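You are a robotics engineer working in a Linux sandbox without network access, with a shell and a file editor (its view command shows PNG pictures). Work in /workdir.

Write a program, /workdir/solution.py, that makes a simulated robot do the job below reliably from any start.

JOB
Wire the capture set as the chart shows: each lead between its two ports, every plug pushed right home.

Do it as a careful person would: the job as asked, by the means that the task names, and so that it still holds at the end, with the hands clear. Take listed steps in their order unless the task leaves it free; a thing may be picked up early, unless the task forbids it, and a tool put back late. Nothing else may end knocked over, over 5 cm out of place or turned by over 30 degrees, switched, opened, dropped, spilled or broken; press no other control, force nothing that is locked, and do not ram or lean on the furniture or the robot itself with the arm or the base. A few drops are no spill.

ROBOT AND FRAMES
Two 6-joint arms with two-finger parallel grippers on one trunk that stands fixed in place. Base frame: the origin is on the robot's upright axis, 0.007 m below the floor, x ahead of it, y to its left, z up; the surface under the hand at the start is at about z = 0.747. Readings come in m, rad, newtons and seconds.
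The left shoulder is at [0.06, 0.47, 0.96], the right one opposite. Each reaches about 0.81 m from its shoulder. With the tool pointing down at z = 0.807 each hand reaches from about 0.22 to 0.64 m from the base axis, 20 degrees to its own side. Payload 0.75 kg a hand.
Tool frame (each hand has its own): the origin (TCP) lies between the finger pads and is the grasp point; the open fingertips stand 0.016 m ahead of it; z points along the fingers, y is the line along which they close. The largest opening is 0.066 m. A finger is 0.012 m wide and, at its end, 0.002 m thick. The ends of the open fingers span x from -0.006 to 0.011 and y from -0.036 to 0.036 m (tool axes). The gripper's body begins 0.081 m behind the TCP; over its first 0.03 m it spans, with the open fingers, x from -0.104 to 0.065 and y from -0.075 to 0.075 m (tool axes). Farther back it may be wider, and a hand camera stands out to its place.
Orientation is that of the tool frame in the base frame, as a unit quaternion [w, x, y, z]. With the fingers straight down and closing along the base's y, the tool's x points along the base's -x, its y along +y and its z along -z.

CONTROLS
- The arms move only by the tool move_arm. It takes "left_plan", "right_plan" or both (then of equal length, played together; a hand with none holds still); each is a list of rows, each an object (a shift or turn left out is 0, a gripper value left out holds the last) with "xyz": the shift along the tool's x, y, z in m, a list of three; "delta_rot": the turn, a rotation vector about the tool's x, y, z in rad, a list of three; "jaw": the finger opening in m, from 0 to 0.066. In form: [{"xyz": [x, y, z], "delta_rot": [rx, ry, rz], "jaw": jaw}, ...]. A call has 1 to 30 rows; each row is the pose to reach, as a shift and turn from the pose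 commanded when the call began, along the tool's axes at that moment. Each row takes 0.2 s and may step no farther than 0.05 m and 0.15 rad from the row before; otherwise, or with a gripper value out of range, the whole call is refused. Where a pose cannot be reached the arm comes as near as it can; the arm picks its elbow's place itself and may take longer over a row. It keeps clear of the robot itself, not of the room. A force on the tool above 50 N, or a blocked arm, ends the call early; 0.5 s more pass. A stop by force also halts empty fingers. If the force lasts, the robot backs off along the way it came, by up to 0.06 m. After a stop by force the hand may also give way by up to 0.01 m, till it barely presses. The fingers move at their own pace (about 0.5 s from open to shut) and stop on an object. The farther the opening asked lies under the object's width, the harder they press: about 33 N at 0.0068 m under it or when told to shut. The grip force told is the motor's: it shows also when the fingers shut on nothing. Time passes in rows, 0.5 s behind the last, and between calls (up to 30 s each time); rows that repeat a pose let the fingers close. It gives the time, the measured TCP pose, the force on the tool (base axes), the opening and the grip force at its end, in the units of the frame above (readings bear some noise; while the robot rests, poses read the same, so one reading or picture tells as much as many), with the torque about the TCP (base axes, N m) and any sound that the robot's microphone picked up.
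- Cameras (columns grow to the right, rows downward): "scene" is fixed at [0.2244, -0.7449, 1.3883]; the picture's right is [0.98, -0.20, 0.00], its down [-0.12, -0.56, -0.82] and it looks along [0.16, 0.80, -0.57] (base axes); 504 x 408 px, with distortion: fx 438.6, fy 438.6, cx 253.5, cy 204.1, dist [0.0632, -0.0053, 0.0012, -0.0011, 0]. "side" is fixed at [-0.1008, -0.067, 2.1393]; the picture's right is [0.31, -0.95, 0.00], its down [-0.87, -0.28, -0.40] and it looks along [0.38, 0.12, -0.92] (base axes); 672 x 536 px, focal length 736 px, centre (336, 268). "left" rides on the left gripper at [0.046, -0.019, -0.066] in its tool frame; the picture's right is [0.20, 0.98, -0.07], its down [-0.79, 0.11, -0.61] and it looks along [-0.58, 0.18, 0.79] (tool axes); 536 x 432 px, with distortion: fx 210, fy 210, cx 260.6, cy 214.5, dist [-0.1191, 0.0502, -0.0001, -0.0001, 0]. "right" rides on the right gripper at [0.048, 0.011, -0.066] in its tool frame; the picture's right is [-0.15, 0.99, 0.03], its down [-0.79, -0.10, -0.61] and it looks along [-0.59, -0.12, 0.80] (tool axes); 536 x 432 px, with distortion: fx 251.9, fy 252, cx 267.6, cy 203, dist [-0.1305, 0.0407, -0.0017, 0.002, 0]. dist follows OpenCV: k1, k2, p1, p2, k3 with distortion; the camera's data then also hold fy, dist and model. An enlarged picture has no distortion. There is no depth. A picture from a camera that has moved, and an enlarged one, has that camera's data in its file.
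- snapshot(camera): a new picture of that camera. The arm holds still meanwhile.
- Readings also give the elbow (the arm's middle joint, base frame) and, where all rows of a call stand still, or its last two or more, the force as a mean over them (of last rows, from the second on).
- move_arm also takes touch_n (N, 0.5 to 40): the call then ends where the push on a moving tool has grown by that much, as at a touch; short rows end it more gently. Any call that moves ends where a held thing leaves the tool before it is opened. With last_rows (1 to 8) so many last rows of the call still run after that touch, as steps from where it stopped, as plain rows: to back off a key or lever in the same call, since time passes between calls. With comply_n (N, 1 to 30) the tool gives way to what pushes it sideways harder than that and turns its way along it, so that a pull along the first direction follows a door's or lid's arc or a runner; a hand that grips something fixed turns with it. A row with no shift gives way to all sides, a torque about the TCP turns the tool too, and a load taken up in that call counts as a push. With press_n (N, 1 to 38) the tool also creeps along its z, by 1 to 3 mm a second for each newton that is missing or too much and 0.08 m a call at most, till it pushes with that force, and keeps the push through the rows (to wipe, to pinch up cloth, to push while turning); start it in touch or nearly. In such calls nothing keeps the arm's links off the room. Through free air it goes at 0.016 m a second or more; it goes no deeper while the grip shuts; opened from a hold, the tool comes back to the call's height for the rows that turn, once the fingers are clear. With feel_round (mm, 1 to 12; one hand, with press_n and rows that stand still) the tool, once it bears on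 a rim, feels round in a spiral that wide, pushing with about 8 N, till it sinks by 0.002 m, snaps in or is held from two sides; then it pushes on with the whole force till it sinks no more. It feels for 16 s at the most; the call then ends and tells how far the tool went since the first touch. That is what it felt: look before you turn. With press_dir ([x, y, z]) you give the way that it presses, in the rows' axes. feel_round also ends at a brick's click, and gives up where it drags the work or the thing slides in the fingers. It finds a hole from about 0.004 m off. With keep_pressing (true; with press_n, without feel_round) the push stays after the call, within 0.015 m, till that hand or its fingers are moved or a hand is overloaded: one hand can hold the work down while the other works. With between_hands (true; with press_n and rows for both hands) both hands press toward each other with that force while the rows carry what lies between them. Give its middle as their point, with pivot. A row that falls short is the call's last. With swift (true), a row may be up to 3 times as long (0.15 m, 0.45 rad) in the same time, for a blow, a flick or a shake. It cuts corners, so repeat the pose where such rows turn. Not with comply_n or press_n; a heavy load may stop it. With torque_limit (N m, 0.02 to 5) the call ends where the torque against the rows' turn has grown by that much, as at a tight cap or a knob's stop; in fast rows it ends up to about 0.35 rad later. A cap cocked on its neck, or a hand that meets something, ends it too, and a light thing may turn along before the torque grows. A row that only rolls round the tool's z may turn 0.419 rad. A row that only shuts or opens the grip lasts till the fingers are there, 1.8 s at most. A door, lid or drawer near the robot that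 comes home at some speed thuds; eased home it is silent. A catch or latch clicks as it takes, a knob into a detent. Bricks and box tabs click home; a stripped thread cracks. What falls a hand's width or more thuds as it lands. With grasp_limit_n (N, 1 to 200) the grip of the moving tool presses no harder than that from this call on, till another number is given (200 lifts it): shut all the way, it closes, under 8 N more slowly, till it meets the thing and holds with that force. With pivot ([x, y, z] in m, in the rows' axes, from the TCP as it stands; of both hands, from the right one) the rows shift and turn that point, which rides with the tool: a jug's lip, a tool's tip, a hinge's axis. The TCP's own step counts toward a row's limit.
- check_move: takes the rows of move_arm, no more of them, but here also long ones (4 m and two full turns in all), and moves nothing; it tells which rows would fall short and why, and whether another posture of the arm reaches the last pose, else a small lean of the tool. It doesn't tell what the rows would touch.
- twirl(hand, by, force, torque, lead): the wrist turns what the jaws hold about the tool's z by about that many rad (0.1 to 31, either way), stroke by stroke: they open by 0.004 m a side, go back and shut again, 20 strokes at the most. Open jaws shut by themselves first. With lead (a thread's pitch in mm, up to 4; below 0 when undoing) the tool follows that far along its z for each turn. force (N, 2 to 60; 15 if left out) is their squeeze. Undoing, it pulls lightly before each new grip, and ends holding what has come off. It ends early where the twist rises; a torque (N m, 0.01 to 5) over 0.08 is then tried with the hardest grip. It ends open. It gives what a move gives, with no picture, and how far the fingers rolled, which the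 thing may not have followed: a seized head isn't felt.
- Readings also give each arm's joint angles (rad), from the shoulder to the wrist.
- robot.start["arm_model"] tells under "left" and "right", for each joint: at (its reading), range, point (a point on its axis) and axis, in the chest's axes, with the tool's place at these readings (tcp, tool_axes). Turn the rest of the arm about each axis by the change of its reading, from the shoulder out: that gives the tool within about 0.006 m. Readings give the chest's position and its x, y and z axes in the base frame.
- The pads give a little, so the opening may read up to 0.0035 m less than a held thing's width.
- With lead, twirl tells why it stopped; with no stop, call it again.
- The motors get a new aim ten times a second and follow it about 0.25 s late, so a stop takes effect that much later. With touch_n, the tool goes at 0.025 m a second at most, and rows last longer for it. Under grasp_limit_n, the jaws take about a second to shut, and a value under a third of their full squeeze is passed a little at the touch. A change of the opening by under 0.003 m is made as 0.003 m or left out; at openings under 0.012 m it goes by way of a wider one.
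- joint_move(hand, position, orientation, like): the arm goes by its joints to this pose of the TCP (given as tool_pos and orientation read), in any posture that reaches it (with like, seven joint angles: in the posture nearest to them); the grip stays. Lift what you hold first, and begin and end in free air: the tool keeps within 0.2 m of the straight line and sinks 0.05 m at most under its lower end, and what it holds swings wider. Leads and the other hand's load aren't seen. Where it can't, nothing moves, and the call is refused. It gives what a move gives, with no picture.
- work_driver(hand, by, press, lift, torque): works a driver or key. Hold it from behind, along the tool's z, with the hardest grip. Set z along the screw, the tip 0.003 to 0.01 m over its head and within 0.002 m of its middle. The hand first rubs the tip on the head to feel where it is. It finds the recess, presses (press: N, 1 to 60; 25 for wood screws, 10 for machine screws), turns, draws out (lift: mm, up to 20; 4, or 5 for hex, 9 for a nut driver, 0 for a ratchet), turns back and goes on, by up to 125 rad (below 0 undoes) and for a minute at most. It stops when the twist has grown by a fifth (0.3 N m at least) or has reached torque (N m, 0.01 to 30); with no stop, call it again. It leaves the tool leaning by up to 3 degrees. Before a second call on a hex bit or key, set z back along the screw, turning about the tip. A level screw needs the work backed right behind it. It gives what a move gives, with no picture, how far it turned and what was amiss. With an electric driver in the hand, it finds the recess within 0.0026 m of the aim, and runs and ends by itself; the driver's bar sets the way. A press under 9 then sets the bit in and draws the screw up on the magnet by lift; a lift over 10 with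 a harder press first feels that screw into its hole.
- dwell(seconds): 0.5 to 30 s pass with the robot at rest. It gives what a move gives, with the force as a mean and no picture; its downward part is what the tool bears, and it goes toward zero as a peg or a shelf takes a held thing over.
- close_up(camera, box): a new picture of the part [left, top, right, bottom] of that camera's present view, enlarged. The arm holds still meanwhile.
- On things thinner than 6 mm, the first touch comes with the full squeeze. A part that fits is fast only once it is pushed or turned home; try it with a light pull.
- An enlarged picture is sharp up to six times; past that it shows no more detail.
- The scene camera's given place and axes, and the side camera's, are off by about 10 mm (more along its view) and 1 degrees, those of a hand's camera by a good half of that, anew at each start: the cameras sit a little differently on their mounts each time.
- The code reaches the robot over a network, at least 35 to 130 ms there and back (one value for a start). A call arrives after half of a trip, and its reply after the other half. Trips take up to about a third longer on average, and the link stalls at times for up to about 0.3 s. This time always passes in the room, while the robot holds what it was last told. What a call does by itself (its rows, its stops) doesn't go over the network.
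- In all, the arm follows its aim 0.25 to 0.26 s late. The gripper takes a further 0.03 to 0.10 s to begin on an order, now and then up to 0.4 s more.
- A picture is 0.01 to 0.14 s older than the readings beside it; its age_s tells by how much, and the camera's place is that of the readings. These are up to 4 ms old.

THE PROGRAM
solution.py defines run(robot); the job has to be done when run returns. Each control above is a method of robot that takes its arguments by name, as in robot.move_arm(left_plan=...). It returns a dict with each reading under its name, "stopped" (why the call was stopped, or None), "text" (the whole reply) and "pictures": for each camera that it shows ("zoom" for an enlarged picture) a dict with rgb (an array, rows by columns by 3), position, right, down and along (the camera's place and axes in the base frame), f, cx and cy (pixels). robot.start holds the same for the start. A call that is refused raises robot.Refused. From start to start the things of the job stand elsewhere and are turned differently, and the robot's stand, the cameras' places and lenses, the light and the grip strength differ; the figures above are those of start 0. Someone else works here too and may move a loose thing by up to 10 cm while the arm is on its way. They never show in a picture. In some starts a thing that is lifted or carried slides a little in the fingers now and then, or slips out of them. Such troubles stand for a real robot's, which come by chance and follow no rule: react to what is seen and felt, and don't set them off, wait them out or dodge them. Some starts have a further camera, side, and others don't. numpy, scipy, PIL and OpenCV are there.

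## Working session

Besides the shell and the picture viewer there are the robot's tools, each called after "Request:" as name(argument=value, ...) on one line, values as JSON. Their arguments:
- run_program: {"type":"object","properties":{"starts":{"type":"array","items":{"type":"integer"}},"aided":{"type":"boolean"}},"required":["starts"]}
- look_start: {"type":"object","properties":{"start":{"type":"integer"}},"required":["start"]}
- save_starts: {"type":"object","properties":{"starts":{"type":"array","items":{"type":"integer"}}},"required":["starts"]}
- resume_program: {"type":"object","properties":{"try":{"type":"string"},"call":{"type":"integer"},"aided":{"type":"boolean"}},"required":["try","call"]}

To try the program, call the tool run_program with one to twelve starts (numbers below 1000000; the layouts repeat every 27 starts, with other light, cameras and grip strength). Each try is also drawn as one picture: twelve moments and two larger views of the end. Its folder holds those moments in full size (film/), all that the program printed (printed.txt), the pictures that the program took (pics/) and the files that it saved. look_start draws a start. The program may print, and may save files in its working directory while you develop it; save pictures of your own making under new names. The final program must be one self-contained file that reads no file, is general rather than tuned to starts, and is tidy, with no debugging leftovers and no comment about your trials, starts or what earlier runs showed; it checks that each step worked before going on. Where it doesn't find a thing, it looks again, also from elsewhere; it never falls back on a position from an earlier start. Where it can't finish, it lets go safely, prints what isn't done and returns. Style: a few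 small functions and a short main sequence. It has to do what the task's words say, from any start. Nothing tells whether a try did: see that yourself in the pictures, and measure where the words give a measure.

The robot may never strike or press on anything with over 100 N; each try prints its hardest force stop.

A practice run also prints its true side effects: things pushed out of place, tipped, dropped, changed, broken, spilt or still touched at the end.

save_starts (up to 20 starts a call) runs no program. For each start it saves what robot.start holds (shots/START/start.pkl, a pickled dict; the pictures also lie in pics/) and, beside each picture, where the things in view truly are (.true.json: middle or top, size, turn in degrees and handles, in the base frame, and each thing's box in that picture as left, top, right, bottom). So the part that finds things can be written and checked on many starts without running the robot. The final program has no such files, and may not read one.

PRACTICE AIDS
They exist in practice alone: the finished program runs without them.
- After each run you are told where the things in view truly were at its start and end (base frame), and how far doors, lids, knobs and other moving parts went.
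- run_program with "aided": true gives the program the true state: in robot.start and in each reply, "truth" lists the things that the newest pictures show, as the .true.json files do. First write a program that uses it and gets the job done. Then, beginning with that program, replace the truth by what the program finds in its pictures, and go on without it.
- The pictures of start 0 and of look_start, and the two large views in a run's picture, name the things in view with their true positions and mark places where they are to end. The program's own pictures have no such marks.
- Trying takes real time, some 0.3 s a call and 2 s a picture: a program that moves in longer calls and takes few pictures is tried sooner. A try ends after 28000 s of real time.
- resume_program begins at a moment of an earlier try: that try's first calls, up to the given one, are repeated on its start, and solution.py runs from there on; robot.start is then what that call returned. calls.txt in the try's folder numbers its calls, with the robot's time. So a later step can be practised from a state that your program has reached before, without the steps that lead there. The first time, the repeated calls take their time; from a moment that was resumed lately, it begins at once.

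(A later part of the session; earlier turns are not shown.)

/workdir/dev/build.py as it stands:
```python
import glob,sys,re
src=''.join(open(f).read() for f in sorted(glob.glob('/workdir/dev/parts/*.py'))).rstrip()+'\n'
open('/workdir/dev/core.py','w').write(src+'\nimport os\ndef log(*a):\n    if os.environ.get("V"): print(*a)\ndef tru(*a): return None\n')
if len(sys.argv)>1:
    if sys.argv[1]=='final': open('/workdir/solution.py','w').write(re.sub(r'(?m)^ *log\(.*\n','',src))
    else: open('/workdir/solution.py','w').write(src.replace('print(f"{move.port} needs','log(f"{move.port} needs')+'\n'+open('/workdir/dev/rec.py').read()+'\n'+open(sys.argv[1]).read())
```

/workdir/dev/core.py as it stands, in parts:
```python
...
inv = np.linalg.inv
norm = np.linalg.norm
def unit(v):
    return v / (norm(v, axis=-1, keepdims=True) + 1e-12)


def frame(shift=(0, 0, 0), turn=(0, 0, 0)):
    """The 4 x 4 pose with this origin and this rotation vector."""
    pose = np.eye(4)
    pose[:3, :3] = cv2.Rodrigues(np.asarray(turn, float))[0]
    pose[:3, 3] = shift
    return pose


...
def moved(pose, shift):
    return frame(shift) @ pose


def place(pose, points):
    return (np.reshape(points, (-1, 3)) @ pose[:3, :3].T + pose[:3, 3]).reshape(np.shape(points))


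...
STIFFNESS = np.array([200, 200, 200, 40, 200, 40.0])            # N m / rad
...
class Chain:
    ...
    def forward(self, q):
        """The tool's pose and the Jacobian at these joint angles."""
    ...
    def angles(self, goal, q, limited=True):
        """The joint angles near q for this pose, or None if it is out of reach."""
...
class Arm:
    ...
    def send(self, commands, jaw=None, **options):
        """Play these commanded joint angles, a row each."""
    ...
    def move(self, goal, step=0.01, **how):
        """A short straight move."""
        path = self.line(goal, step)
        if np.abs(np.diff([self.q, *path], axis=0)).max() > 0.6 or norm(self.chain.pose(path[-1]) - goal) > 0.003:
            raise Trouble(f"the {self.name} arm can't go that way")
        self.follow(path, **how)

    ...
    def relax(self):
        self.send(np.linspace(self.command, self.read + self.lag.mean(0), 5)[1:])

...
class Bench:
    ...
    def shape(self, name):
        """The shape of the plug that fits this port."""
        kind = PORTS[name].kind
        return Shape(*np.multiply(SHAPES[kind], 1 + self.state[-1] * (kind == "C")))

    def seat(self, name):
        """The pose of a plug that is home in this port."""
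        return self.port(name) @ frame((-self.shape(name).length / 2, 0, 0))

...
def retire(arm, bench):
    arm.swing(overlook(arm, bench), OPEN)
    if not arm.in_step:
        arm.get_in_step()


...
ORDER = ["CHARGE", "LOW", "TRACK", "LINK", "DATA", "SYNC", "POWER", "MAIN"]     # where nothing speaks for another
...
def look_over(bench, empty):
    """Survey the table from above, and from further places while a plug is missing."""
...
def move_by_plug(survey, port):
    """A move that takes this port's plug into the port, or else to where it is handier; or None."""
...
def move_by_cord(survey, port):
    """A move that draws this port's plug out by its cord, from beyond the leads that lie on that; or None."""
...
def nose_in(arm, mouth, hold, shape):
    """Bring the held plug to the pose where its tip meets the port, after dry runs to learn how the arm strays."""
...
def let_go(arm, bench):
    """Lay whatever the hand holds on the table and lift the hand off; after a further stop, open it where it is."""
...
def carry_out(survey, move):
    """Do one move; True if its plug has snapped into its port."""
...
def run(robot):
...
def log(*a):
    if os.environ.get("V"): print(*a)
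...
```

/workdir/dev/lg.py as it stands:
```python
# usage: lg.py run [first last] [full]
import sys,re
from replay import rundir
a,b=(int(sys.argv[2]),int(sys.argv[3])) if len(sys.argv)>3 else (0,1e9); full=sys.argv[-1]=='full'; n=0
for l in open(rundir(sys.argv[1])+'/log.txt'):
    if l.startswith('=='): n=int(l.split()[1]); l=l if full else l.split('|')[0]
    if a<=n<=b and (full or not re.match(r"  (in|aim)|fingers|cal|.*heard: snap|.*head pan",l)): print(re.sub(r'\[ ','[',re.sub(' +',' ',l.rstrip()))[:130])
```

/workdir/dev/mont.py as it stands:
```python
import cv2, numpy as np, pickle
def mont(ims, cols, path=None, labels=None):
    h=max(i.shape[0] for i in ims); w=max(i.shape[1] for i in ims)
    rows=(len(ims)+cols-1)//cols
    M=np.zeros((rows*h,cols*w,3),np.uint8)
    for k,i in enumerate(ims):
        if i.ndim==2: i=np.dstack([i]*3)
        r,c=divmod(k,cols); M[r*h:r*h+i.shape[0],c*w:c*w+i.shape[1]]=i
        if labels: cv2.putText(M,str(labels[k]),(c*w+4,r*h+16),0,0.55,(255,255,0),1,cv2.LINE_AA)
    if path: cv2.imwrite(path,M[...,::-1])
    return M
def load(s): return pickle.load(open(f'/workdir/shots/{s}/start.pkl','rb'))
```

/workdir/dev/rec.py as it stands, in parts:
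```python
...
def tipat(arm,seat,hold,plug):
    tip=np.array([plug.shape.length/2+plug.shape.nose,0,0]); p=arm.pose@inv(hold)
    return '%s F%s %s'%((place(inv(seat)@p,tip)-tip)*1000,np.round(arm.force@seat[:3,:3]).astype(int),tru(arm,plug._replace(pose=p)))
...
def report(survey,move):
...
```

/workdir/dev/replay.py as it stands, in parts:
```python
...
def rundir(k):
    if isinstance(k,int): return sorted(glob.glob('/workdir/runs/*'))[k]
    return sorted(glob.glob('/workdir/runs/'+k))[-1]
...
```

Request:
run_program(starts=[0,3,4,12,17,7,11,22], aided=true)

```text
start 0: the program ran to its end; ended at 795 s after 449 calls; force stops 0; side effects: none; picture: runs/020_start0/film.png
truly, at the start (base frame, m): black lead middle [0.34, 0.405, 0.749]; black plug middle [0.444, 0.443, 0.753], turned -99.0 degrees; black plug middle [0.426, 0.335, 0.753], turned -99.0 degrees; white lead middle [0.298, 0.177, 0.748]; white plug middle [0.396, 0.231, 0.751], turned -92.0 degrees; white plug middle [0.391, 0.112, 0.752], turned -94.0 degrees; orange lead middle [0.301, 0.094, 0.749]; orange plug middle [0.422, 0.194, 0.752], turned -93.0 degrees; orange plug middle [0.398, -0.024, 0.751], turned -96.0 degrees; blue lead middle [0.355, -0.248, 0.749]; blue plug middle [0.464, -0.209, 0.753], turned -101.0 degrees; blue plug middle [0.44, -0.327, 0.753], turned -101.0 degrees; wiring chart middle [0.737, 0.354, 0.915], turned -89.0 degrees
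truly, at the end (base frame, m): black lead middle [0.38, 0.275, 0.756]; black plug middle [0.383, 0.397, 0.753], turned -52.0 degrees; black plug middle [0.523, 0.234, 0.779], turned -89.0 degrees; white lead middle [0.426, 0.362, 0.767]; white plug middle [0.522, 0.424, 0.777], turned -89.0 degrees; white plug middle [0.52, 0.304, 0.779], turned -88.0 degrees; orange lead middle [0.44, -0.126, 0.765]; orange plug middle [0.526, 0.033, 0.778], turned -87.0 degrees; orange plug middle [0.535, -0.28, 0.777], turned -89.0 degrees; blue lead middle [0.436, -0.096, 0.761]; blue plug middle [0.529, -0.019, 0.778], turned -87.0 degrees; blue plug middle [0.533, -0.164, 0.779], turned -88.0 degrees
Stopped: no loose lead is in sight and in reach.
Not plugged in: POWER.

start 3: the program ran to its end; ended at 2392 s after 1256 calls; force stops 11, the hardest at 82 N; side effects: none; picture: runs/020_start3/film.png
truly, at the start (base frame, m): black lead middle [0.238, 0.259, 0.736]; black plug middle [0.345, 0.288, 0.74], turned -104.0 degrees; black plug middle [0.318, 0.182, 0.74], turned -104.0 degrees; white lead middle [0.32, 0.034, 0.736]; white plug middle [0.383, 0.123, 0.738], turned -71.0 degrees; white plug middle [0.436, 0.014, 0.739], turned -68.0 degrees; orange lead middle [0.256, -0.049, 0.737]; orange plug middle [0.373, 0.053, 0.739], turned -94.0 degrees; orange plug middle [0.356, -0.166, 0.738], turned -94.0 degrees; blue lead middle [0.309, -0.304, 0.737]; blue plug middle [0.415, -0.256, 0.74], turned -97.0 degrees; blue plug middle [0.401, -0.375, 0.74], turned -97.0 degrees; tea tray leaflet middle [0.676, -0.17, 0.864], turned 86.0 degrees
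truly, at the end (base frame, m): black lead middle [0.417, 0.129, 0.745]; black plug middle [0.44, 0.147, 0.741], turned -39.0 degrees; black plug middle [0.466, 0.101, 0.766], turned -93.0 degrees; white lead middle [0.417, 0.271, 0.758]; white plug middle [0.479, 0.385, 0.765], turned -85.0 degrees; white plug middle [0.472, 0.267, 0.766], turned -90.0 degrees; orange lead middle [0.371, -0.138, 0.746]; orange plug middle [0.462, -0.003, 0.766], turned -92.0 degrees; orange plug middle [0.452, -0.316, 0.765], turned -96.0 degrees; blue lead middle [0.402, -0.183, 0.76]; blue plug middle [0.463, -0.056, 0.766], turned -90.0 degrees; blue plug middle [0.458, -0.201, 0.766], turned -90.0 degrees
Not plugged in: MAIN.

start 4: the program ran to its end; ended at 858 s after 444 calls; force stops 0; side effects: none; picture: runs/020_start4/film.png
truly, at the start (base frame, m): black lead middle [0.339, 0.35, 0.738]; black plug middle [0.428, 0.42, 0.741], turned -76.0 degrees; black plug middle [0.439, 0.317, 0.741], turned -78.0 degrees; white lead middle [0.353, 0.261, 0.739]; white plug middle [0.462, 0.255, 0.739], turned -126.0 degrees; white plug middle [0.401, 0.154, 0.74], turned -127.0 degrees; orange lead middle [0.367, 0.067, 0.737]; orange plug middle [0.499, 0.149, 0.74], turned -104.0 degrees; orange plug middle [0.447, -0.065, 0.739], turned -104.0 degrees; blue lead middle [0.285, -0.16, 0.737]; blue plug middle [0.39, -0.113, 0.741], turned -97.0 degrees; blue plug middle [0.375, -0.232, 0.741], turned -97.0 degrees
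truly, at the end (base frame, m): black lead middle [0.412, 0.159, 0.751]; black plug middle [0.507, 0.205, 0.767], turned -91.0 degrees; black plug middle [0.507, 0.108, 0.766], turned -90.0 degrees; white lead middle [0.411, 0.327, 0.75]; white plug middle [0.505, 0.393, 0.765], turned -86.0 degrees; white plug middle [0.506, 0.275, 0.767], turned -90.0 degrees; orange lead middle [0.419, -0.144, 0.752]; orange plug middle [0.507, 0.003, 0.767], turned -89.0 degrees; orange plug middle [0.509, -0.31, 0.766], turned -92.0 degrees; blue lead middle [0.415, -0.122, 0.749]; blue plug middle [0.511, -0.049, 0.766], turned -89.0 degrees; blue plug middle [0.511, -0.193, 0.767], turned -90.0 degrees
All leads are plugged in.

start 12: the program ran to its end; ended at 1033 s after 536 calls; force stops 0; side effects: none; picture: runs/020_start12/film.png
truly, at the start (base frame, m): black lead middle [0.437, 0.321, 0.738]; black plug middle [0.539, 0.364, 0.742], turned -98.0 degrees; black plug middle [0.525, 0.254, 0.742], turned -97.0 degrees; white lead middle [0.331, 0.128, 0.739]; white plug middle [0.427, 0.181, 0.741], turned -94.0 degrees; white plug middle [0.427, 0.065, 0.741], turned -93.0 degrees; orange lead middle [0.391, 0.118, 0.738]; orange plug middle [0.535, 0.175, 0.741], turned -113.0 degrees; orange plug middle [0.446, -0.026, 0.74], turned -115.0 degrees; blue lead middle [0.309, -0.212, 0.738]; blue plug middle [0.417, -0.171, 0.742], turned -101.0 degrees; blue plug middle [0.395, -0.289, 0.742], turned -100.0 degrees
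truly, at the end (base frame, m): black lead middle [0.475, 0.226, 0.751]; black plug middle [0.568, 0.25, 0.768], turned -96.0 degrees; black plug middle [0.559, 0.153, 0.767], turned -97.0 degrees; white lead middle [0.501, 0.357, 0.756]; white plug middle [0.589, 0.437, 0.766], turned -92.0 degrees; white plug middle [0.574, 0.319, 0.768], turned -96.0 degrees; orange lead middle [0.447, -0.096, 0.751]; orange plug middle [0.549, 0.049, 0.767], turned -94.0 degrees; orange plug middle [0.525, -0.264, 0.766], turned -96.0 degrees; blue lead middle [0.446, -0.077, 0.751]; blue plug middle [0.547, -0.003, 0.768], turned -94.0 degrees; blue plug middle [0.534, -0.147, 0.768], turned -95.0 degrees
All leads are plugged in.

start 17: the program ran to its end; ended at 889 s after 480 calls; force stops 0; side effects: none; picture: runs/020_start17/film.png
truly, at the start (base frame, m): black lead middle [0.322, 0.322, 0.742]; black plug middle [0.356, 0.428, 0.743], turned -49.0 degrees; black plug middle [0.428, 0.345, 0.743], turned -48.0 degrees; white lead middle [0.286, 0.211, 0.74]; white plug middle [0.383, 0.236, 0.743], turned -117.0 degrees; white plug middle [0.373, 0.14, 0.742], turned -97.0 degrees; orange lead middle [0.347, 0.013, 0.739]; orange plug middle [0.457, 0.143, 0.742], turned -91.0 degrees; orange plug middle [0.453, -0.077, 0.742], turned -91.0 degrees; blue lead middle [0.314, -0.189, 0.74]; blue plug middle [0.429, -0.179, 0.744], turned -116.0 degrees; blue plug middle [0.376, -0.287, 0.744], turned -116.0 degrees; wiring chart middle [0.674, 0.397, 0.897], turned -81.0 degrees; tea tray leaflet middle [0.733, -0.085, 0.864], turned 100.0 degrees
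truly, at the end (base frame, m): black lead middle [0.387, 0.193, 0.753]; black plug middle [0.475, 0.254, 0.769], turned -83.0 degrees; black plug middle [0.486, 0.158, 0.769], turned -83.0 degrees; white lead middle [0.404, 0.405, 0.765]; white plug middle [0.453, 0.442, 0.768], turned 98.0 degrees; white plug middle [0.466, 0.323, 0.77], turned -82.0 degrees; orange lead middle [0.425, -0.12, 0.753]; orange plug middle [0.497, 0.054, 0.769], turned -83.0 degrees; orange plug middle [0.534, -0.257, 0.77], turned -84.0 degrees; blue lead middle [0.421, -0.086, 0.752]; blue plug middle [0.507, 0.003, 0.769], turned -82.0 degrees; blue plug middle [0.523, -0.141, 0.769], turned -83.0 degrees
All leads are plugged in.

start 7: the program ran to its end; ended at 1077 s after 604 calls; force stops 0; side effects: none; picture: runs/020_start7/film.png
truly, at the start (base frame, m): black lead middle [0.282, 0.224, 0.75]; black plug middle [0.371, 0.288, 0.752], turned -87.0 degrees; black plug middle [0.383, 0.177, 0.752], turned -85.0 degrees; white lead middle [0.299, 0.208, 0.748]; white plug middle [0.413, 0.223, 0.751], turned -115.0 degrees; white plug middle [0.361, 0.114, 0.751], turned -112.0 degrees; orange lead middle [0.311, -0.103, 0.749]; orange plug middle [0.42, 0.008, 0.751], turned -90.0 degrees; orange plug middle [0.42, -0.212, 0.751], turned -90.0 degrees; blue lead middle [0.273, -0.136, 0.749]; blue plug middle [0.389, -0.131, 0.753], turned -119.0 degrees; blue plug middle [0.331, -0.236, 0.753], turned -118.0 degrees; tea tray leaflet middle [0.683, -0.208, 0.881], turned 83.0 degrees
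truly, at the end (base frame, m): black lead middle [0.402, 0.145, 0.762]; black plug middle [0.499, 0.175, 0.778], turned -96.0 degrees; black plug middle [0.488, 0.079, 0.778], turned -96.0 degrees; white lead middle [0.418, 0.314, 0.762]; white plug middle [0.519, 0.364, 0.777], turned -95.0 degrees; white plug middle [0.506, 0.245, 0.778], turned -96.0 degrees; orange lead middle [0.376, -0.159, 0.764]; orange plug middle [0.477, -0.025, 0.778], turned -96.0 degrees; orange plug middle [0.443, -0.337, 0.779], turned -96.0 degrees; blue lead middle [0.371, -0.139, 0.761]; blue plug middle [0.474, -0.077, 0.778], turned -95.0 degrees; blue plug middle [0.459, -0.22, 0.778], turned -97.0 degrees
All leads are plugged in.

start 11: the program ran to its end; ended at 2782 s after 1534 calls; force stops 2, the hardest at 50 N; side effects: none; picture: runs/020_start11/film.png
truly, at the start (base frame, m): black lead middle [0.289, 0.245, 0.744]; black plug middle [0.393, 0.286, 0.75], turned -97.0 degrees; black plug middle [0.374, 0.175, 0.751], turned -100.0 degrees; white lead middle [0.379, 0.206, 0.747]; white plug middle [0.487, 0.238, 0.749], turned -106.0 degrees; white plug middle [0.455, 0.122, 0.749], turned -106.0 degrees; orange lead middle [0.361, -0.031, 0.748]; orange plug middle [0.501, 0.031, 0.749], turned -113.0 degrees; orange plug middle [0.417, -0.185, 0.749], turned -119.0 degrees; blue lead middle [0.364, -0.224, 0.747]; blue plug middle [0.421, -0.12, 0.751], turned -57.0 degrees; blue plug middle [0.48, -0.23, 0.751], turned -62.0 degrees
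truly, at the end (base frame, m): black lead middle [0.45, 0.163, 0.765]; black plug middle [0.545, 0.202, 0.777], turned -91.0 degrees; black plug middle [0.543, 0.105, 0.776], turned -91.0 degrees; white lead middle [0.454, 0.335, 0.761]; white plug middle [0.551, 0.392, 0.775], turned -91.0 degrees; white plug middle [0.546, 0.272, 0.777], turned -92.0 degrees; orange lead middle [0.438, -0.167, 0.759]; orange plug middle [0.536, -0.006, 0.774], turned -70.0 degrees; orange plug middle [0.534, -0.311, 0.775], turned -98.0 degrees; blue lead middle [0.444, -0.123, 0.759]; blue plug middle [0.541, -0.051, 0.776], turned -90.0 degrees; blue plug middle [0.538, -0.195, 0.776], turned -93.0 degrees
Not plugged in: TRACK.

start 22: the program ran to its end; ended at 1297 s after 667 calls; force stops 2, the hardest at 50 N; side effects: none; picture: runs/020_start22/film.png
truly, at the start (base frame, m): black lead middle [0.266, 0.366, 0.743]; black plug middle [0.36, 0.422, 0.747], turned -90.0 degrees; black plug middle [0.362, 0.311, 0.747], turned -88.0 degrees; white lead middle [0.332, 0.289, 0.744]; white plug middle [0.432, 0.342, 0.745], turned -92.0 degrees; white plug middle [0.425, 0.222, 0.746], turned -94.0 degrees; orange lead middle [0.26, 0.147, 0.741]; orange plug middle [0.359, 0.266, 0.746], turned -85.0 degrees; orange plug middle [0.377, 0.047, 0.745], turned -84.0 degrees; blue lead middle [0.273, -0.075, 0.742]; blue plug middle [0.371, -0.013, 0.747], turned -89.0 degrees; blue plug middle [0.373, -0.133, 0.747], turned -89.0 degrees
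truly, at the end (base frame, m): black lead middle [0.385, 0.293, 0.755]; black plug middle [0.472, 0.329, 0.772], turned -87.0 degrees; black plug middle [0.48, 0.232, 0.772], turned -85.0 degrees; white lead middle [0.378, 0.423, 0.762]; white plug middle [0.458, 0.517, 0.772], turned -83.0 degrees; white plug middle [0.465, 0.398, 0.772], turned -83.0 degrees; orange lead middle [0.412, -0.034, 0.758]; orange plug middle [0.488, 0.128, 0.772], turned -84.0 degrees; orange plug middle [0.515, -0.184, 0.771], turned -86.0 degrees; blue lead middle [0.407, -0.004, 0.755]; blue plug middle [0.496, 0.077, 0.772], turned -85.0 degrees; blue plug middle [0.508, -0.068, 0.772], turned -85.0 degrees
All leads are plugged in.
```

```bash
cd /workdir/dev && python3 sm.py 020
```

```text
# 020_start0
CH+12 TR+12 LO+12 
  204 LINK R 25 [466 -209] -11 -30@-5.5t1 -30@-4.3t0 -30@-3.t2 lay
LI+15 DA+12 SY+9 
  385 POWER L 15 [368 345] -14 DRAW[-24 -127] lay
MA+18 
  443 None
# 020_start3
  101 TRACK L 20 [376 51] -4 -12@-9.5t-1 +9@-1.1
CH+9 LO+9 LI+9 DA+12 SY+6 
  318 MAIN L 20 [321 179] -15 +12@4.5 home0.63/3.5
  354 POWER L 20 [358 294] 21 [367] ['heard: pop, pop'] +9@-1.9
  383 None home0.15/-5.7 home0.31/-10.6
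CH+6 LO+6 
  477 MAIN L 15 [432 104] -51 DRAW[-2 29] lay
  496 MAIN L 15 [439 103] -58 DRAW[-19 42] c01 lay [507] ['stopped in row 6 (left hand): the force on the tool passed its TROUBLE the left arm stopped in row 6 (left hand): the force on the to
  517 MAIN L 15 [442 104] -58 DRAW[-12 40] c04 lay [528] ['stopped in row 6 (left hand): the force on the tool passed its TROUBLE the left arm stopped in row 6 (left hand): the force on the to
  536 MAIN L 15 [445 106] -69 DRAW[-25 38] c11 [545] ['stopped in row 1 (left hand): the force on the tool passed its TROUBLE the left arm stopped in row 1 (left hand): the force on the to
  553 MAIN L 15 [445 106] -63 DRAW[-15 38] c10 lay [564] ['stopped in row 8 (left hand): the force on the tool passed its TROUBLE the left arm stopped in row 8 (left hand): the force on the to
  572 MAIN L 15 [447 107] -59 DRAW[-16 37] c11 [581] ['stopped in row 1 (left hand): the force on the tool passed its TROUBLE the left arm stopped in row 1 (left hand): the force on the to
  591 MAIN L 15 [446 105] -58 DRAW[-16 38] c13 lay [602] ['stopped in row 6 (left hand): the force on the tool passed its TROUBLE the left arm stopped in row 6 (left hand): the force on the to
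  610 MAIN L 15 [439 114] -57 DRAW[-8 30] lay
  629 MAIN L 15 [443 104] -53 DRAW[-13 39] c06 [639] ['heard: pop'] lay
  644 None home0.25/-1.6
  669 POWER L 15 [447 130] -60 DRAW[-115 58] lay
  688 MAIN L 20 [345 176] -125 [710] ['stopped in row 7 (left hand): the force on the tool passed its TROUBLE the left arm stopped in row 7 (left hand): the force on the to
  720 POWER L 15 [442 79] -74 DRAW[-91 88] TROUBLE the black lead isn't where it was 723
  732 POWER L 30 [454 38] -66 DRAW[-64 98] [736] ['stopped in row 9 (left hand): the force on the tool passed its TROUBLE the left arm stopped in row 9 (left hand): the force on the to
  746 POWER L 15 [445 59] -70 DRAW[-74 97] TROUBLE the black lead isn't where it was 749
  758 POWER L 30 [453 38] -66 DRAW[-63 98] [763] ['stopped in row 6 (left hand): the force on the tool passed its TROUBLE the left arm stopped in row 6 (left hand): the force on the to
  773 POWER L 30 [451 48] -67 DRAW[-70 108] TROUBLE the black lead isn't where it was 776
  785 POWER L 30 [450 48] -68 DRAW[-69 108] TROUBLE the black lead isn't where it was 788
  797 POWER L 30 [450 40] -67 DRAW[-70 106] TROUBLE the black lead isn't where it was 800
  809 POWER L 30 [454 38] -66 DRAW[-64 97] [814] ['stopped in row 9 (left hand): the force on the tool passed its TROUBLE the left arm stopped in row 9 (left hand): the force on the to
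  824 POWER L 30 [455 38] -66 DRAW[-64 108] TROUBLE the black lead isn't where it was 827
  836 MAIN L 20 [431 202] -8 lay
  858 POWER L 15 [441 138] -78 DRAW[-108 70] TROUBLE the black lead isn't where it was 861
  870 MAIN L 20 [431 168] -73 -0@-8.9t-22 [897] ['stopped in row 7 (left hand): the force on the tool passed its TROUBLE the left arm stopped in row 7 (left hand): the force on the to
  907 MAIN L 15 [402 193] -2 DRAW[-21 -36] lay [919] ['heard: pop']
  922 None
  944 POWER L 20 [376 159] 4 TROUBLE the fingers missed the black plug 954
PO+12 
  997 MAIN L 20 [431 126] -3 -12@-14.7t1 -15@4.5t67 lay
  1049 MAIN L 20 [415 90] -71 lay
  1072 MAIN L 20 [418 112] -37 -30@-0.t17 -30@2.5t30 -15@6.t43 lay TROUBLE there is no good place for the black plug 1137
  1146 MAIN L 15 [396 178] 91 DRAW[2 -62] lay
  1165 MAIN L 15 [379 159] 108 TROUBLE the fingers missed the black plug 1175
  1184 MAIN L 15 [442 85] 11 DRAW[-63 51] TROUBLE the black lead isn't where it was 1187
  1196 MAIN L 0 [391 142] 80 DRAW[26 -57] lay
  1215 MAIN L 15 [414 122] 100 lay TROUBLE there is no good place for the black plug 1226
  1235 MAIN L 15 [406 149] 101 lay
# 020_start4
CH+9 TR+15 LI+15 DA+12 
  246 SYNC R 15 [388 -51] -7 DRAW[-91 24] lay
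SY+9 PO+12 
  335 LOW L 15 [411 147] -58 DRAW[3 125] lay
LO+12 
  388 MAIN L 20 [419 327] 64 +12@1.7 home0.57/2.8
  418 None
# 020_start7
CH+12 TR+15 
  180 LINK R 20 [391 -131] -28 -30@-4.t1 -30@-4.7t-2 -12@-13.6t-4 lay
  258 LINK R 20 [407 -67] -6 -30@-2.6t0 -30@-4.t-1 +18@-1.3
DA+15 PO+18 LO+15 
  447 SYNC R 15 [396 -227 ] 10 DRAW[-35 -119] lay
  467 SYNC R 15 [390 -333] 13 lay
SY+9 
  524 MAIN L 15 [365 268] 59 DRAW[64 -109] lay
MA+18 
  578 None
# 020_start11
  99 TRACK L 30 [502 40] -20 -30@-2.5t-7 -30@5.4t-32 -6@6.3t-44 lay
  172 TRACK L 30 [438 27] -14 [198] ['stopped in row 2 (left hand): the force on the tool passed its -21@0.4t-5 lay
CH+12 
  246 TRACK L 30 [457 24] -12 -30@1.2t-10 [279] ['stopped in row 4 (left hand): the held thing left the tool; th TROUBLE the left arm stopped in row 4 (left hand): the held thing left
  287 TRACK L 20 [530 23] -24 DRAW[-91 -14] lay
  306 TRACK L 30 [532 0] -20 [336] ['stopped in row 2 (left hand): the held thing left the tool; th -30@10.7t-1 lay
SY+12 
  384 LINK R 20 [421 -114] 33 c02 -30@-3.2t0 -30@-3.8t-1 -12@-12.t-4 lay
  458 LINK R 20 [492 -48] 1 -30@-5.1t0 -30@-5.3t-4 -30@-2.8t2 lay
LI+18 DA+12 PO+21 LO+15 
  685 TRACK R 30 [520 -0] 7 DRAW[-81 19] TROUBLE the orange lead isn't where it was 688
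  697 MAIN L 15 [391 283] 61 DRAW[77 -104] lay
  717 MAIN L 20 [484 216] 46 +15@0.6 home0.67/3.2
  752 TRACK R 25 [516 -3] 16 DRAW[-67 22] lay
  771 TRACK R 30 [462 26] 41 STAGE[-13 12] lay
  793 TRACK L 30 [448 43] 39 -24@-0.8t-14 -18@10.3t-57 lay
  848 TRACK L 30 [444 38] 39 -12@-7.6t0 -12@-7.5t0 -30@-1.9t0 lay
  915 TRACK L 15 [425 22] 45 DRAW[-27 -3 ] lay
  934 TRACK L 30 [433 29] 33 -18@-1.9t-18 [974] ['stopped in row 2 (left hand): the held thing left the tool; th -18@14.t0 lay
  988 TRACK R 30 [511 39] 30 STAGE[-62 -0] lay
  1010 TRACK L 30 [449 43] 34 -30@-2.5t-1 [1058] ['stopped in row 2 (left hand): the held thing left the tool; t -27@12.8t-7 lay
  1072 TRACK L 25 [533 11] -23 DRAW[-95 7] TROUBLE the orange lead isn't where it was 1075
  1084 TRACK R 25 [513 -0] 12 DRAW[-65 19] lay
  1103 TRACK L 30 [472 31] 26 [1135] ['stopped in row 2 (left hand): the held thing left the tool; t -30@15.2t-4 lay
  1149 TRACK L 25 [533 14] -20 DRAW[-94 5] TROUBLE the orange lead isn't where it was 1152
  1161 TRACK R 25 [511 -0] 15 DRAW[-72 9] lay
  1180 TRACK L 30 [464 20] 22 -30@-2.8t-5 -30@-5.t-10 -12@-5.2t-23 lay
  1256 TRACK L 30 [473 50] 35 [1288] ['stopped in row 2 (left hand): the held thing left the tool; t -30@13.7t-5 lay
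  1302 TRACK L 20 [535 18] -27 DRAW[-96 1] TROUBLE the orange lead isn't where it was 1305
  1314 TRACK R 25 [515 -0] 9 DRAW[-66 19] [1319] ['stopped in row 7 (right hand): the force on the tool passed i TROUBLE the right arm stopped in row 7 (right hand): the force on the 
  1329 TRACK R 35 [514 -16] 15 DRAW[-76 35] TROUBLE the orange lead isn't where it was 1332
  1341 TRACK R 30 [514 -16] 15 DRAW[-76 35] TROUBLE the orange lead isn't where it was 1344
  1353 TRACK L 25 [522 9] -5 DRAW[-83 9] TROUBLE the orange lead isn't where it was 1356
  1365 TRACK R 20 [509 -12] 7 DRAW[-70 31] lay
  1384 TRACK R 20 [509 -12] 7 DRAW[-70 31] lay
  1403 TRACK R 20 [509 -12] 11 DRAW[-70 31] lay
  1422 TRACK R 20 [509 -12] 7 DRAW[-70 31] lay
  1441 TRACK R 20 [509 -12] 7 DRAW[-70 31] lay
  1460 TRACK R 20 [509 -12] 7 DRAW[-70 31] lay
  1479 TRACK R 35 [509 -12] 14 DRAW[-71 31] lay
  1498 TRACK R 20 [510 -12] 7 DRAW[-71 31] lay
  1517 TRACK R 20 [510 -12] 14 DRAW[-71 31] lay
# 020_start12
CH+12 LO+18 TR+18 
  210 LINK R 25 [416 -170] -10 STAGE[20 199] lay
LI+18 DA+12 SY+12 PO+15 
  377 MAIN L 20 [542 356] 31 +12@-0.4 home0.58/3.7
  409 None
  437 LOW L 15 [558 319] -6 DRAW[-83 7 ] lay [448] ['heard: pop']
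  452 None home0.94/-2.8 home0.62/3.4
LO+15 
  510 None
# 020_start17
TR+12 LO+9 LI+21 DA+15 SY+12 
  277 POWER L 15 [372 289] 46 DRAW[-43 13] lay
  296 POWER L 15 [361 320] 22 DRAW[-11 -124] lay
CH+9 
  348 MAIN L 10 [354 448] -1 DRAW[-80 -100] lay
  367 POWER L 20 [409 317] 32 lay
PO+12 MA+9 
  454 None
# 020_start22
  101 TRACK L 20 [361 268] 6 -30@-0.9t0 -12@-8.2t2 -30@-3.3t5 lay
  179 CHARGE L 20 [437 344] -1 -12@-6.t-3 +12@-0.2
LO+9 TR+9 LI+9 DA+12 PO+9 
  398 SYNC L 15 [310 13 ] 23 DRAW[-0 111] lay
  418 SYNC L 15 [356 74] -25 STAGE[92 -48] lay
SY+9 
  475 MAIN L 15 [446 230] 5 DRAW[-94 89] lay [486] ['stopped in row 10 (left hand): the force on the tool passed it TROUBLE the left arm stopped in row 10 (left hand): the force on the t
  494 MAIN L 15 [449 232] 5 DRAW[-96 86] lay [505] ['stopped in row 11 (left hand): the force on the tool passed it TROUBLE the left arm stopped in row 11 (left hand): the force on the t
MA+12 
  543 None home0.55/3.3
  571 POWER L 25 [478 232] -25 DRAW[-113 57] lay [582] ['heard: pop']
  587 None home0.54/3.6
PO+9 
  641 None
```

```bash
cd /workdir/dev && cat > maps.py <<'E'
# usage: maps.py [L|R] run[:first-last]...  -> montage of survey maps
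import sys
from replay import *
from mont import *
ims=[];lab=[]; part=sys.argv[1] if sys.argv[1] in 'LR' else ''
for r in sys.argv[1+len(part):]:
    r,rng=(r+':0-9999').split(':')[:2]; a,b=map(int,rng.split('-'))
    lg={int(l.split()[1]):l.split() for l in open(rundir(r)+'/log.txt') if l.startswith('==')}; prev=False
    for f in sorted(glob.glob(rundir(r)+'/map*.png')):
        n=int(f[-8:-4]); w=lg[n]; im=cv2.imread(f)[...,::-1]
        if not a<=n<=b: continue
        mine=not part or (w[2] in('CHARGE','LOW','MAIN','POWER'))==(part=='L') and w[2]!='None'
        if mine or prev:
            im=im[:,80:640] if part=='L' else im[:,-580:] if part=='R' else im
            ims.append(cv2.copyMakeBorder(cv2.resize(im,None,fx=.5,fy=.5,interpolation=cv2.INTER_AREA),2,2,2,2,0)); lab.append('%s:%d %s'%(r.split('start')[1],n,w[2][:2] if mine else ''))
        prev=mine
mont(ims,{'L':6,'R':6,'':4}[part],'/workdir/view/a.png',lab)
E
python3 maps.py L 020_start0 020_start3:0-500 020_start4 020_start7 020_start17 020_start22:0-520 020_start11:0-720
```

```text
(no output)
```

View /workdir/view/a.png

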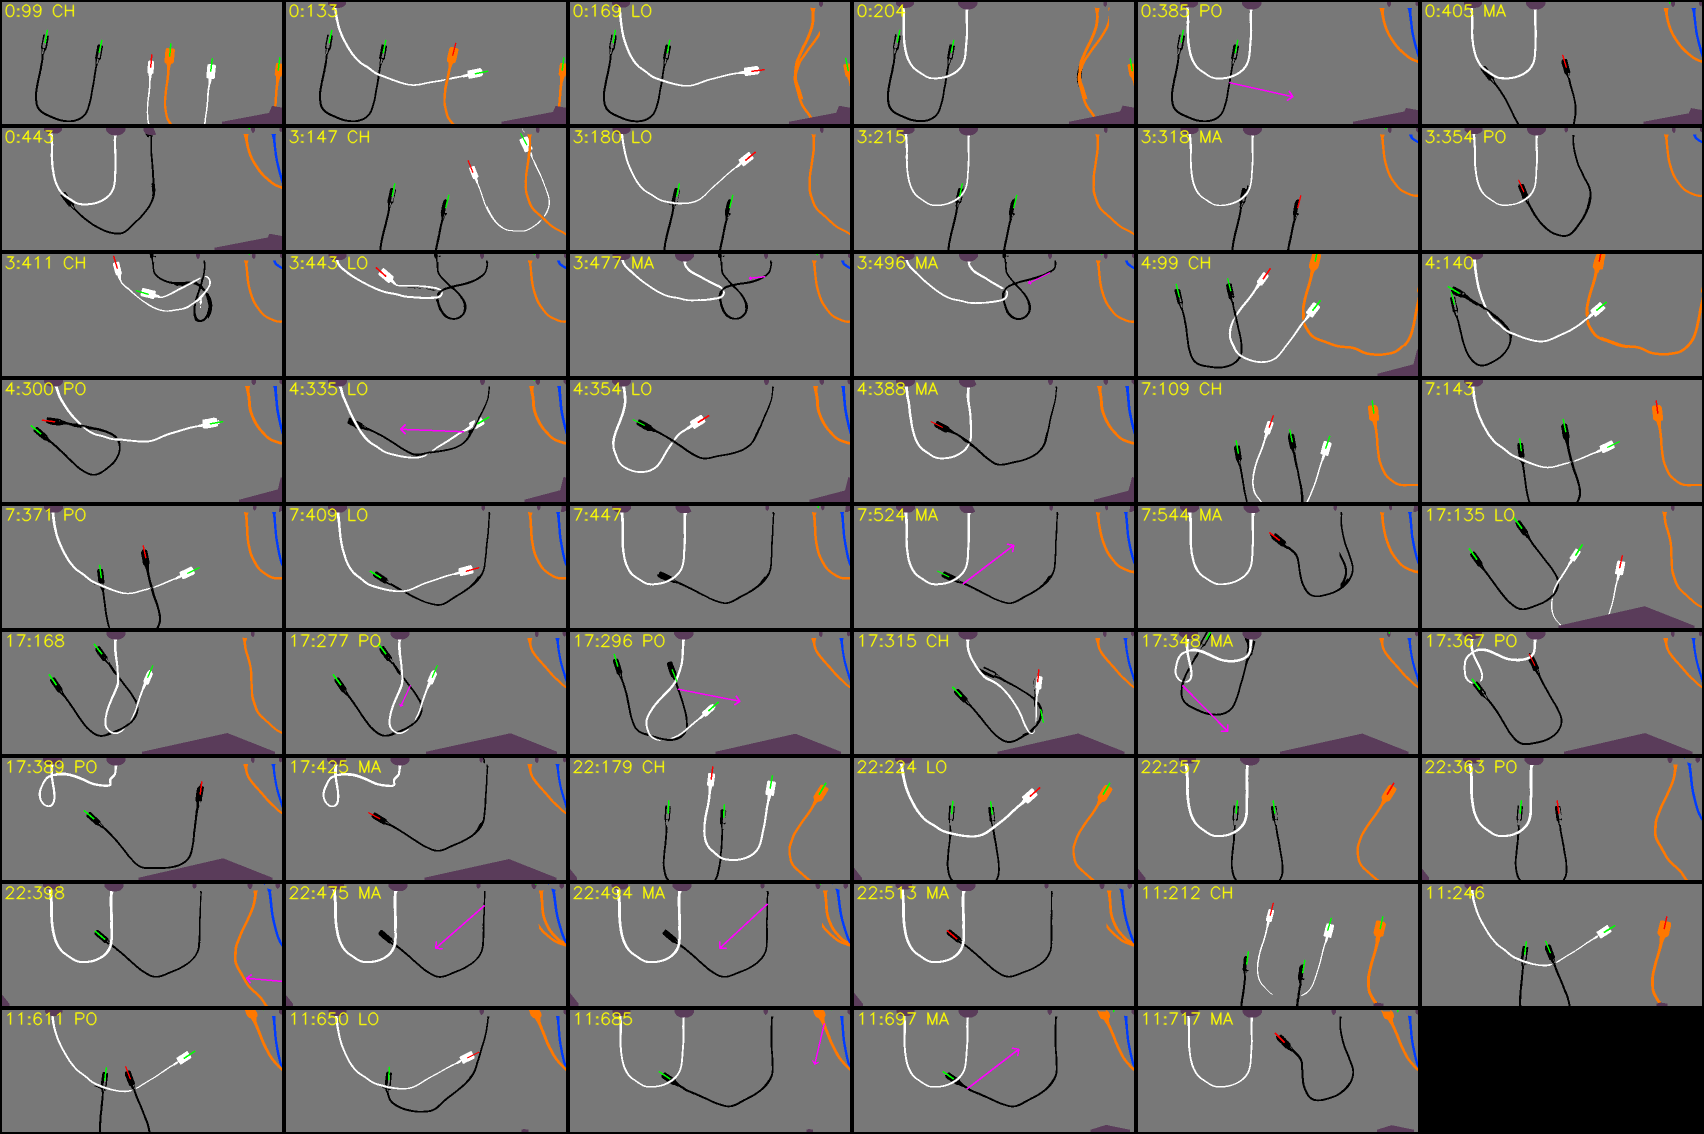

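```bash
cd /workdir/dev && python3 lg.py 020_start7 258 258 full | grep -v "in (\(9\|15\|20\|18\),)" | cut -c1-90; python3 lg.py 020_start0 204 204 full | grep -v "in (\(9\|15\|20\|18\|6\|24\),)\|aim" | cut -c1-90
```

```text
== 258 LINK right 20 [407.7 -67.5] -6 c0.00 | LO 0.94/3.1<bla82 MA 0.84/0.7<whi16 PO 0.93/
 hover 261 0.94 [-2. -1.5] T[-0.7 2.7 1.7] a1 t0
 grip -1.1 [1.9 0. 0.6] T[-0.8 2.2 1.7] a1 t0
 held T[-1. 2.2 1.1] a-0 t0
 aim [-0.2 -0.9 -1. ]
 aim [-0. 0.9 0.8]
 aim [0.2 -0.3 0.6]
 in (3,) [-10.8 0.3 -0.1] F[-6 -8 3] T[-0.7 3.2 1.2] a-0 t0
 in (6,) [-9.8 0.4 -0.2] F[-6 -3 0] T[-0.7 3.4 1.2] a0 t-1
 in (12,) [-5.6 0.2 -0.2] F[-13 -3 1] T[-0.7 3.3 1.3] a-0 t-1
 in (21,) [-2.9 0.1 -0.4] F[-29 -14 0] T[-1.4 2.7 1.6] a1 t0
 in (6,) [-2.8 0. -0.4] F[-32 -13 -2] T[-0.5 2.9 1.7] a1 t0
 in (24,) [-2.8 0.1 -0.3] F[-26 -6 -2] T[-0.5 2.9 1.7] a0 t0
 end (30,) False [-2.6 0. -0.3] F[-33 -10 -3] T[-0.6 3. 1.8] a0 t0
 aim [-0.7 -0.2 0.3]
 aim [-0. 0.3 -0.2]
 in (3,) [-11.4 -0.3 -2.1] F[-7 -8 2] T[-1. 2.7 2.3] a3 t-1
 in (6,) [-10.3 -0.6 -1.8] F[-8 -7 0] T[-0.1 3.3 1.9] a3 t-1
 in (12,) [-6.1 -0.6 -2. ] F[-17 -13 -3] T[-0.2 2.9 2.2] a2 t-1
 in (21,) [-4.5 -0.3 -1.7] F[-29 -15 -7] T[-0.9 3.6 1.9] a1 t-2
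 in (6,) [-4.1 -0.2 -1.8] F[-34 -17 -5] T[-1.3 3.5 2. ] a1 t-2
 in (24,) [-4.2 -0.2 -1.7] F[-30 -14 -5] T[-1.2 3.4 2.2] a1 t-1
 end (30,) False [-4. -0.2 -1.7] F[-36 -17 -6] T[-1.3 3.4 2.3] a1 t-1
 aim [1.1 0.3 -0.6]
 aim [-1.7 1.6 1.3]
 aim [-0.7 -1.5 0.3]
 in (3,) [-12.6 0.7 -0.4] F[-9 -11 5] T[-0.9 2.6 2.1] a1 t-2
 in (6,) [-10.6 -0.2 1.5] F[-7 -6 -1] T[-0.8 2.7 1.3] a1 t0
 in (12,) [-6.5 0.1 1.1] F[-14 -9 3] T[-0.9 2.9 1.8] a1 t0
 [323] ['heard: snap']
 in (21,) [-1.3 -0.5 1.2] F[-17 -5 1] T[-0.9 3.4 2.2] a1 t1
 end (18,) True [-1.3 -0.5 1.2] F[-17 -5 1] T[-0.9 3.4 2.2] a1 t1
 home? LINK 329 0.94 [-1.4 -0.1] T[0.1 2.9 1.2] a2 t1
== 204 LINK right 25 [466.5 -209.8] -11 c0.00 | MA 0.94/1.9<whi332 PO 0.98/1.6<whi53 SY 0.
 hover 207 0.94 [-1.7 -0.7] T[-0.7 1.1 -2.7] a0 t0
 grip -1.2 [3.4 0. 1.2] T[-0.2 0.7 -2.7] a-0 t0
 held T[0.5 1.5 -1.8] a-0 t0
 in (3,) [-11.2 0.2 -1.2] F[-12 -13 2] T[0.4 0.9 -2.1] a-0 t2
 in (12,) [-6.9 0.1 -1. ] F[-12 -2 -1] T[0.1 1.2 -2.2] a0 t2
 in (21,) [-5.9 0.4 -0.6] F[-34 -15 0] T[0.1 0.8 -2.6] a0 t2
 end (30,) False [-5.5 0.2 -0.2] F[-38 -14 0] T[-0.4 0.7 -3.1] a0 t1
 in (3,) [-11.9 0.4 -2.2] F[-6 -3 2] T[0.1 0.7 -3. ] a-0 t1
 in (12,) [-6.1 0.1 -2.1] F[-15 -7 -4] T[0.3 1. -3. ] a-0 t2
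 in (21,) [-4.7 0.4 -1.8] F[-35 -15 -7] T[-0.1 0.8 -3.4] a-1 t1
 end (30,) False [-4.3 0.5 -1.4] F[-39 -14 -7] T[0.5 0.7 -3.6] a-0 t0
 in (3,) [-13.1 0.6 0.3] F[-16 -16 5] T[0.3 1.3 -2.8] a0 t0
 in (12,) [-8.5 -0. 2. ] F[-10 -2 0] T[0.6 1.3 -3.2] a0 t1
 in (21,) [-3.8 0. 2. ] F[-21 -3 7] T[-0.1 1.5 -2.9] a0 t2
 end (30,) False [-3. 0.2 1.9] F[-40 -15 11] T[-0.9 1.1 -2.7] a0 t2
 lay down [459.7 -29.4]
```

```bash
cd /workdir/dev && cat cal.py | head -40; python3 lg.py 020_start11 99 99 full | grep -v "in (\(9\|15\|20\|18\|24\),)\|aim" | cut -c1-90;  python3 lg.py 020_start11 172 172 full | grep -v "aim" | cut -c1-90
```

```text
from core import *
from replay import *
import os,sys
np.set_printoptions(precision=1,suppress=True,linewidth=200)
def show(v,g=0.6): return (255*(np.nan_to_num(v.rgb,nan=30)/255)**g).astype('uint8').copy()
def dots(im,P,ok=None,r=1.2):
    for i,p in enumerate(P): cv2.circle(im,tuple(np.round(np.clip(p,-1e4,1e4)*16).astype(int)),int(r*16),(0,255,0) if ok is None or ok[i] else (255,0,255),-1,cv2.LINE_AA,4)
    return im
def calibrated(d):
    """replays the calibration of exp2"""
    st,C=calls(d)
    class R: start=st
    A={h:Arm(R,h) for h in ('left','right')}; B=Bench(list(A.values())); good={'left':0,'right':0}; V=[]; T=None
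    for n,kw,r in C:
        if n=='snapshot': T=r['truth']; continue
        if n!='close_up':
            for a in A.values(): a.take(r)
            continue
        a=A[kw['camera']]; v=HandView(withrgb(r)['pictures']['zoom'],a)
        if a.tips_seen is None: a.find_fingers(v); continue
        v.blank_fingers()
        if T: V.append(v)
        elif good[a.name]<2:
            row=find_row(v); good[a.name]+= row is not None and len(B.learn(v,0.015,row))>=3
        else: B.learn(v,0.02 if kw['box'][2]-kw['box'][0]>500 else 0.008)
    for a in A.values(): a.robot=None
    return A,B,V,T
if __name__=='__main__':
    for s in (0,1,2,12,13,17):
        o=calibrated(rundir('010_start%d'%s)); pickle.dump(o,open('/tmp/cal%d.pkl'%s,'wb')); B=o[1]
        print(s,B.state[[0,1,2,12,13,14,28]]*1000,round(B.misses(B.state).std(),2),round(B.table,4),min(t['foot_top_z'][0] for t in o[3] if 'plug' in t['name']),B.state[29:].reshape(-1,3).T*1000)
def session(r):
    d=rundir(r); st,L=calls(d); state,tips=pickle.load(open(d+'/state.pkl','rb'))
    class R: start=st
    A={h:Arm(R,h) for h in ('left','right')}; B=Bench(list(A.values())); B.state[:len(state)]=state; B.row,B.spots=B.layout(B.state)
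    for arm,own,t in zip(B.arms,state[:24].reshape(2,12),tips): arm.offsets,arm.mount,arm.tips_seen=own[:6],arm.told_mount@frame(own[6:9],own[9:]),t
    def view(n):
        c=L[n-1]; a=A[c[1]['camera']]; a.take(next(x[2] for x in L[n-1::-1] if 'left_width' in x[2]))
        v=HandView(withrgb(c[2])['pictures']['zoom'],a); v.raw=v.rgb.copy(); v.blank_fingers(); v.truth=c[2].get('truth'); return v
    return B,view,L,open(d+'/log.txt').read().split('\n')
== 99 TRACK left 30 [502.2 40.4] -20 c0.00 | CH 0.96/3.0<bla235 LO 0.92/3.1<bla160 MA 0.85
 hover 102 0.93 [-1. -3.1] T[5.2 -6. 2.8] a-2 t0
 grip -0.9 [-0.3 0. 1.9] T[5.5 -5.6 2.8] a-2 t0
 held T[2.7 -7.2 2.7] a-2 t0
 in (3,) [-6.5 -0.9 0.8] F[-3 -2 7] T[1.2 -6.8 3.6] a-1 t-3
 in (6,) [-6.2 -0.5 0.7] F[-13 9 4] T[1.9 -7.3 3.7] a-1 t-3
 in (12,) [-4.2 -0.1 0.5] F[-20 12 4] T[1.9 -7.8 4.1] a-1 t-3
 in (21,) [-3.1 0.4 0.4] F[-18 -1 1] T[0.7 -7.8 3.4] a-1 t-3
 in (6,) [-3. 0.4 0.4] F[-26 6 1] T[0.7 -7.8 3.5] a-1 t-3
 end (30,) False [-2.5 0.5 3. ] F[-36 25 -7] T[0.2 -7.8 3. ] a-1 t-7
 in (3,) [-6.2 -0.6 -0.6] F[-10 12 0] T[-1.1 -7.2 -1.7] a-4 t0
 in (6,) [-5.8 -0.6 -0.6] F[-3 -3 0] T[-1.4 -7.2 -1.8] a-3 t0
 in (12,) [-5.3 -0.5 -0.3] F[-18 9 0] T[-1.9 -8.4 -2.1] a-3 t-1
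 in (21,) [-4.4 -1.5 0.8] F[-30 7 6] T[-1.7 -7.8 -1.7] a-1 t-4
 in (6,) [-3.8 -1.7 1.8] F[-21 -4 4] T[-2.3 -7.8 -1.3] a-0 t-6
 end (30,) False [5.4 -3. 13.1] F[-13 -13 6] T[-8.5 -7.7 -0.4] a-1 t-32
 in (3,) [-5.6 0.5 -0.1] F[-9 12 2] T[-9.7 -7.1 -0.7] a-0 t-45
 in (6,) [-0.5 2. 3.2] F[-10 11 2] T[-9.8 -7.6 -0.9] a-0 t-45
 end (6,) False [6.3 4.9 3.3] F[-10 12 1] T[-9.7 -7.3 -0.7] a0 t-44
 lay down [448.7 29.2]
== 172 TRACK left 30 [438.5 27.9] -14 c0.00 | CH 0.97/3.0<bla235 LO 0.92/3.1<bla160 MA 0.9
 hover 175 0.93 [-1.1 -0.5] T[4. -5.4 2.8] a-2 t0
 grip -1.1 [1.5 0. 2.5] T[3.4 -5.7 2.7] a-1 t0
 held T[1.2 -7.2 3.8] a-1 t0
 in (3,) [-7.4 -1.6 -1. ] F[-13 14 2] T[1.1 -7.2 4.4] a-1 t0
 in (6,) [-7.3 -1.3 -1.1] F[-13 11 2] T[1. -7.5 4.5] a-1 t0
 in (9,) [-5.1 0.2 -1. ] F[-12 6 -2] T[0.8 -8. 3.6] a-1 t0
 in (12,) [-3.7 0.1 -1. ] F[-13 7 -3] T[0.5 -7.8 3.7] a-1 t0
 in (15,) [-1.8 0.6 -1.1] F[-15 5 -4] T[0.5 -8.3 4. ] a-1 t1
 in (18,) [-0.6 0.5 -1. ] F[-13 -3 -4] T[0.3 -8. 4. ] a-1 t1
 in (21,) [-0.6 0.7 -1. ] F[-32 16 -2] T[0.3 -8.2 4.1] a-1 t1
 [198] ['stopped in row 2 (left hand): the force on the tool passed its limit at 50 N (the
 in (6,) [0.4 -0.7 2.3] F[6 -9 5] T[0.4 -6.8 3. ] a-0 t-5
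 end (21,) False [0.4 -0.7 2.3] F[6 -9 5] T[0.4 -6.8 3. ] a-0 t-5
 lay down [448.7 29.2]
```

```bash
cd /workdir/dev && cat > exp6.py <<'E'
def press2(self, force, ahead, share=1.0):
    jacobian = self.chain.forward(self.q)[1]
    step = self.chain.angles(moved(self.pose, unit(force) * 0.0015), self.q, False) - self.q
    lead = self.lag.mean(0) + share*np.tanh(step / 0.0005) * (self.lag[1] - self.lag[0]) / 2
    self.send([self.read + step*ahead/0.0015 + lead + jacobian[:3].T @ force / STIFFNESS] * 2)
def push2(arm, seat, hold, plug, kind):
    tip, snaps, gaps, force, tr = np.array([plug.shape.length / 2 + plug.shape.nose, 0, 0]), arm.snaps, [1], 3, []
    for k in range(24):
        way = tip - place(inv(seat) @ arm.pose @ inv(hold), tip)
        gaps.append(way[0])
        log('  in', (force,), tipat(arm, seat, hold, plug))
        if arm.snaps > snaps or gaps[-1] < -0.004 or norm(arm.force) > 45 or not arm.in_step: break
        if kind=='A' or gaps[-2]-gaps[-1] < 0.0008: force+=3
        if force>(24 if kind=='A' else 30): break
        side=np.clip(3000 * way[1:], -force / 3, force / 3)
        if kind=='C': side=side+force*0.2*np.array([np.cos(k*2.1),np.sin(k*2.1)])
        with suppress(Trouble):
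            press2(arm, seat[:3, :3] @ [force, *side], {'A':0.0015,'B':0.0003,'C':0.0003,'D':0.0003}[kind], 0.5 if kind=='D' else 1)
    log('  end', kind, k, force, arm.snaps > snaps, tipat(arm, seat, hold, plug))
    arm.relax()
    return int(tipat(arm, seat, hold, plug).split(' t')[-1]), gaps[-1]
def wire(bench, home):
    kinds=list('BCDABCDA')
    global plug_in
    def plug_in(arm, seat, hold, plug):
        while todo:
            nose_in(arm, seat @ frame((-plug.shape.nose, 0, 0)), hold, plug.shape)
            pops=arm.pops; snaps=arm.snaps
            t,gap=push2(arm, seat, hold, plug, todo.pop(0))
            for f in (6,10,14,18,22):
                if arm.pops>pops or arm.snaps==snaps: break
                press2(arm,-f*seat[:3,0],0.0005)
            for f in (5,5,5): press2(arm,-f*seat[:3,0],0.0015)
            arm.move(seat @ frame((-0.04, 0, 0)) @ hold)
            t=int(tipat(arm, seat, hold, plug).split(' t')[-1])
            if abs(t)>3 or gap<-0.003 or not arm.in_step: break
        return False
    for port in ('LINK','TRACK'):
        todo=list(kinds)
        for _ in range(7):
            if not todo: break
            survey = look_over(bench, ORDER); move=move_by_plug(survey,port) or move_by_cord(survey,port)
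            log(report(survey, move))
            try: carry_out(survey, move)
            except Trouble as t:
                log(' TROUBLE',t); let_go(move.arm,bench)
            retire(move.arm,bench)
E
python3 build.py exp6.py
```

```text
(no output)
```

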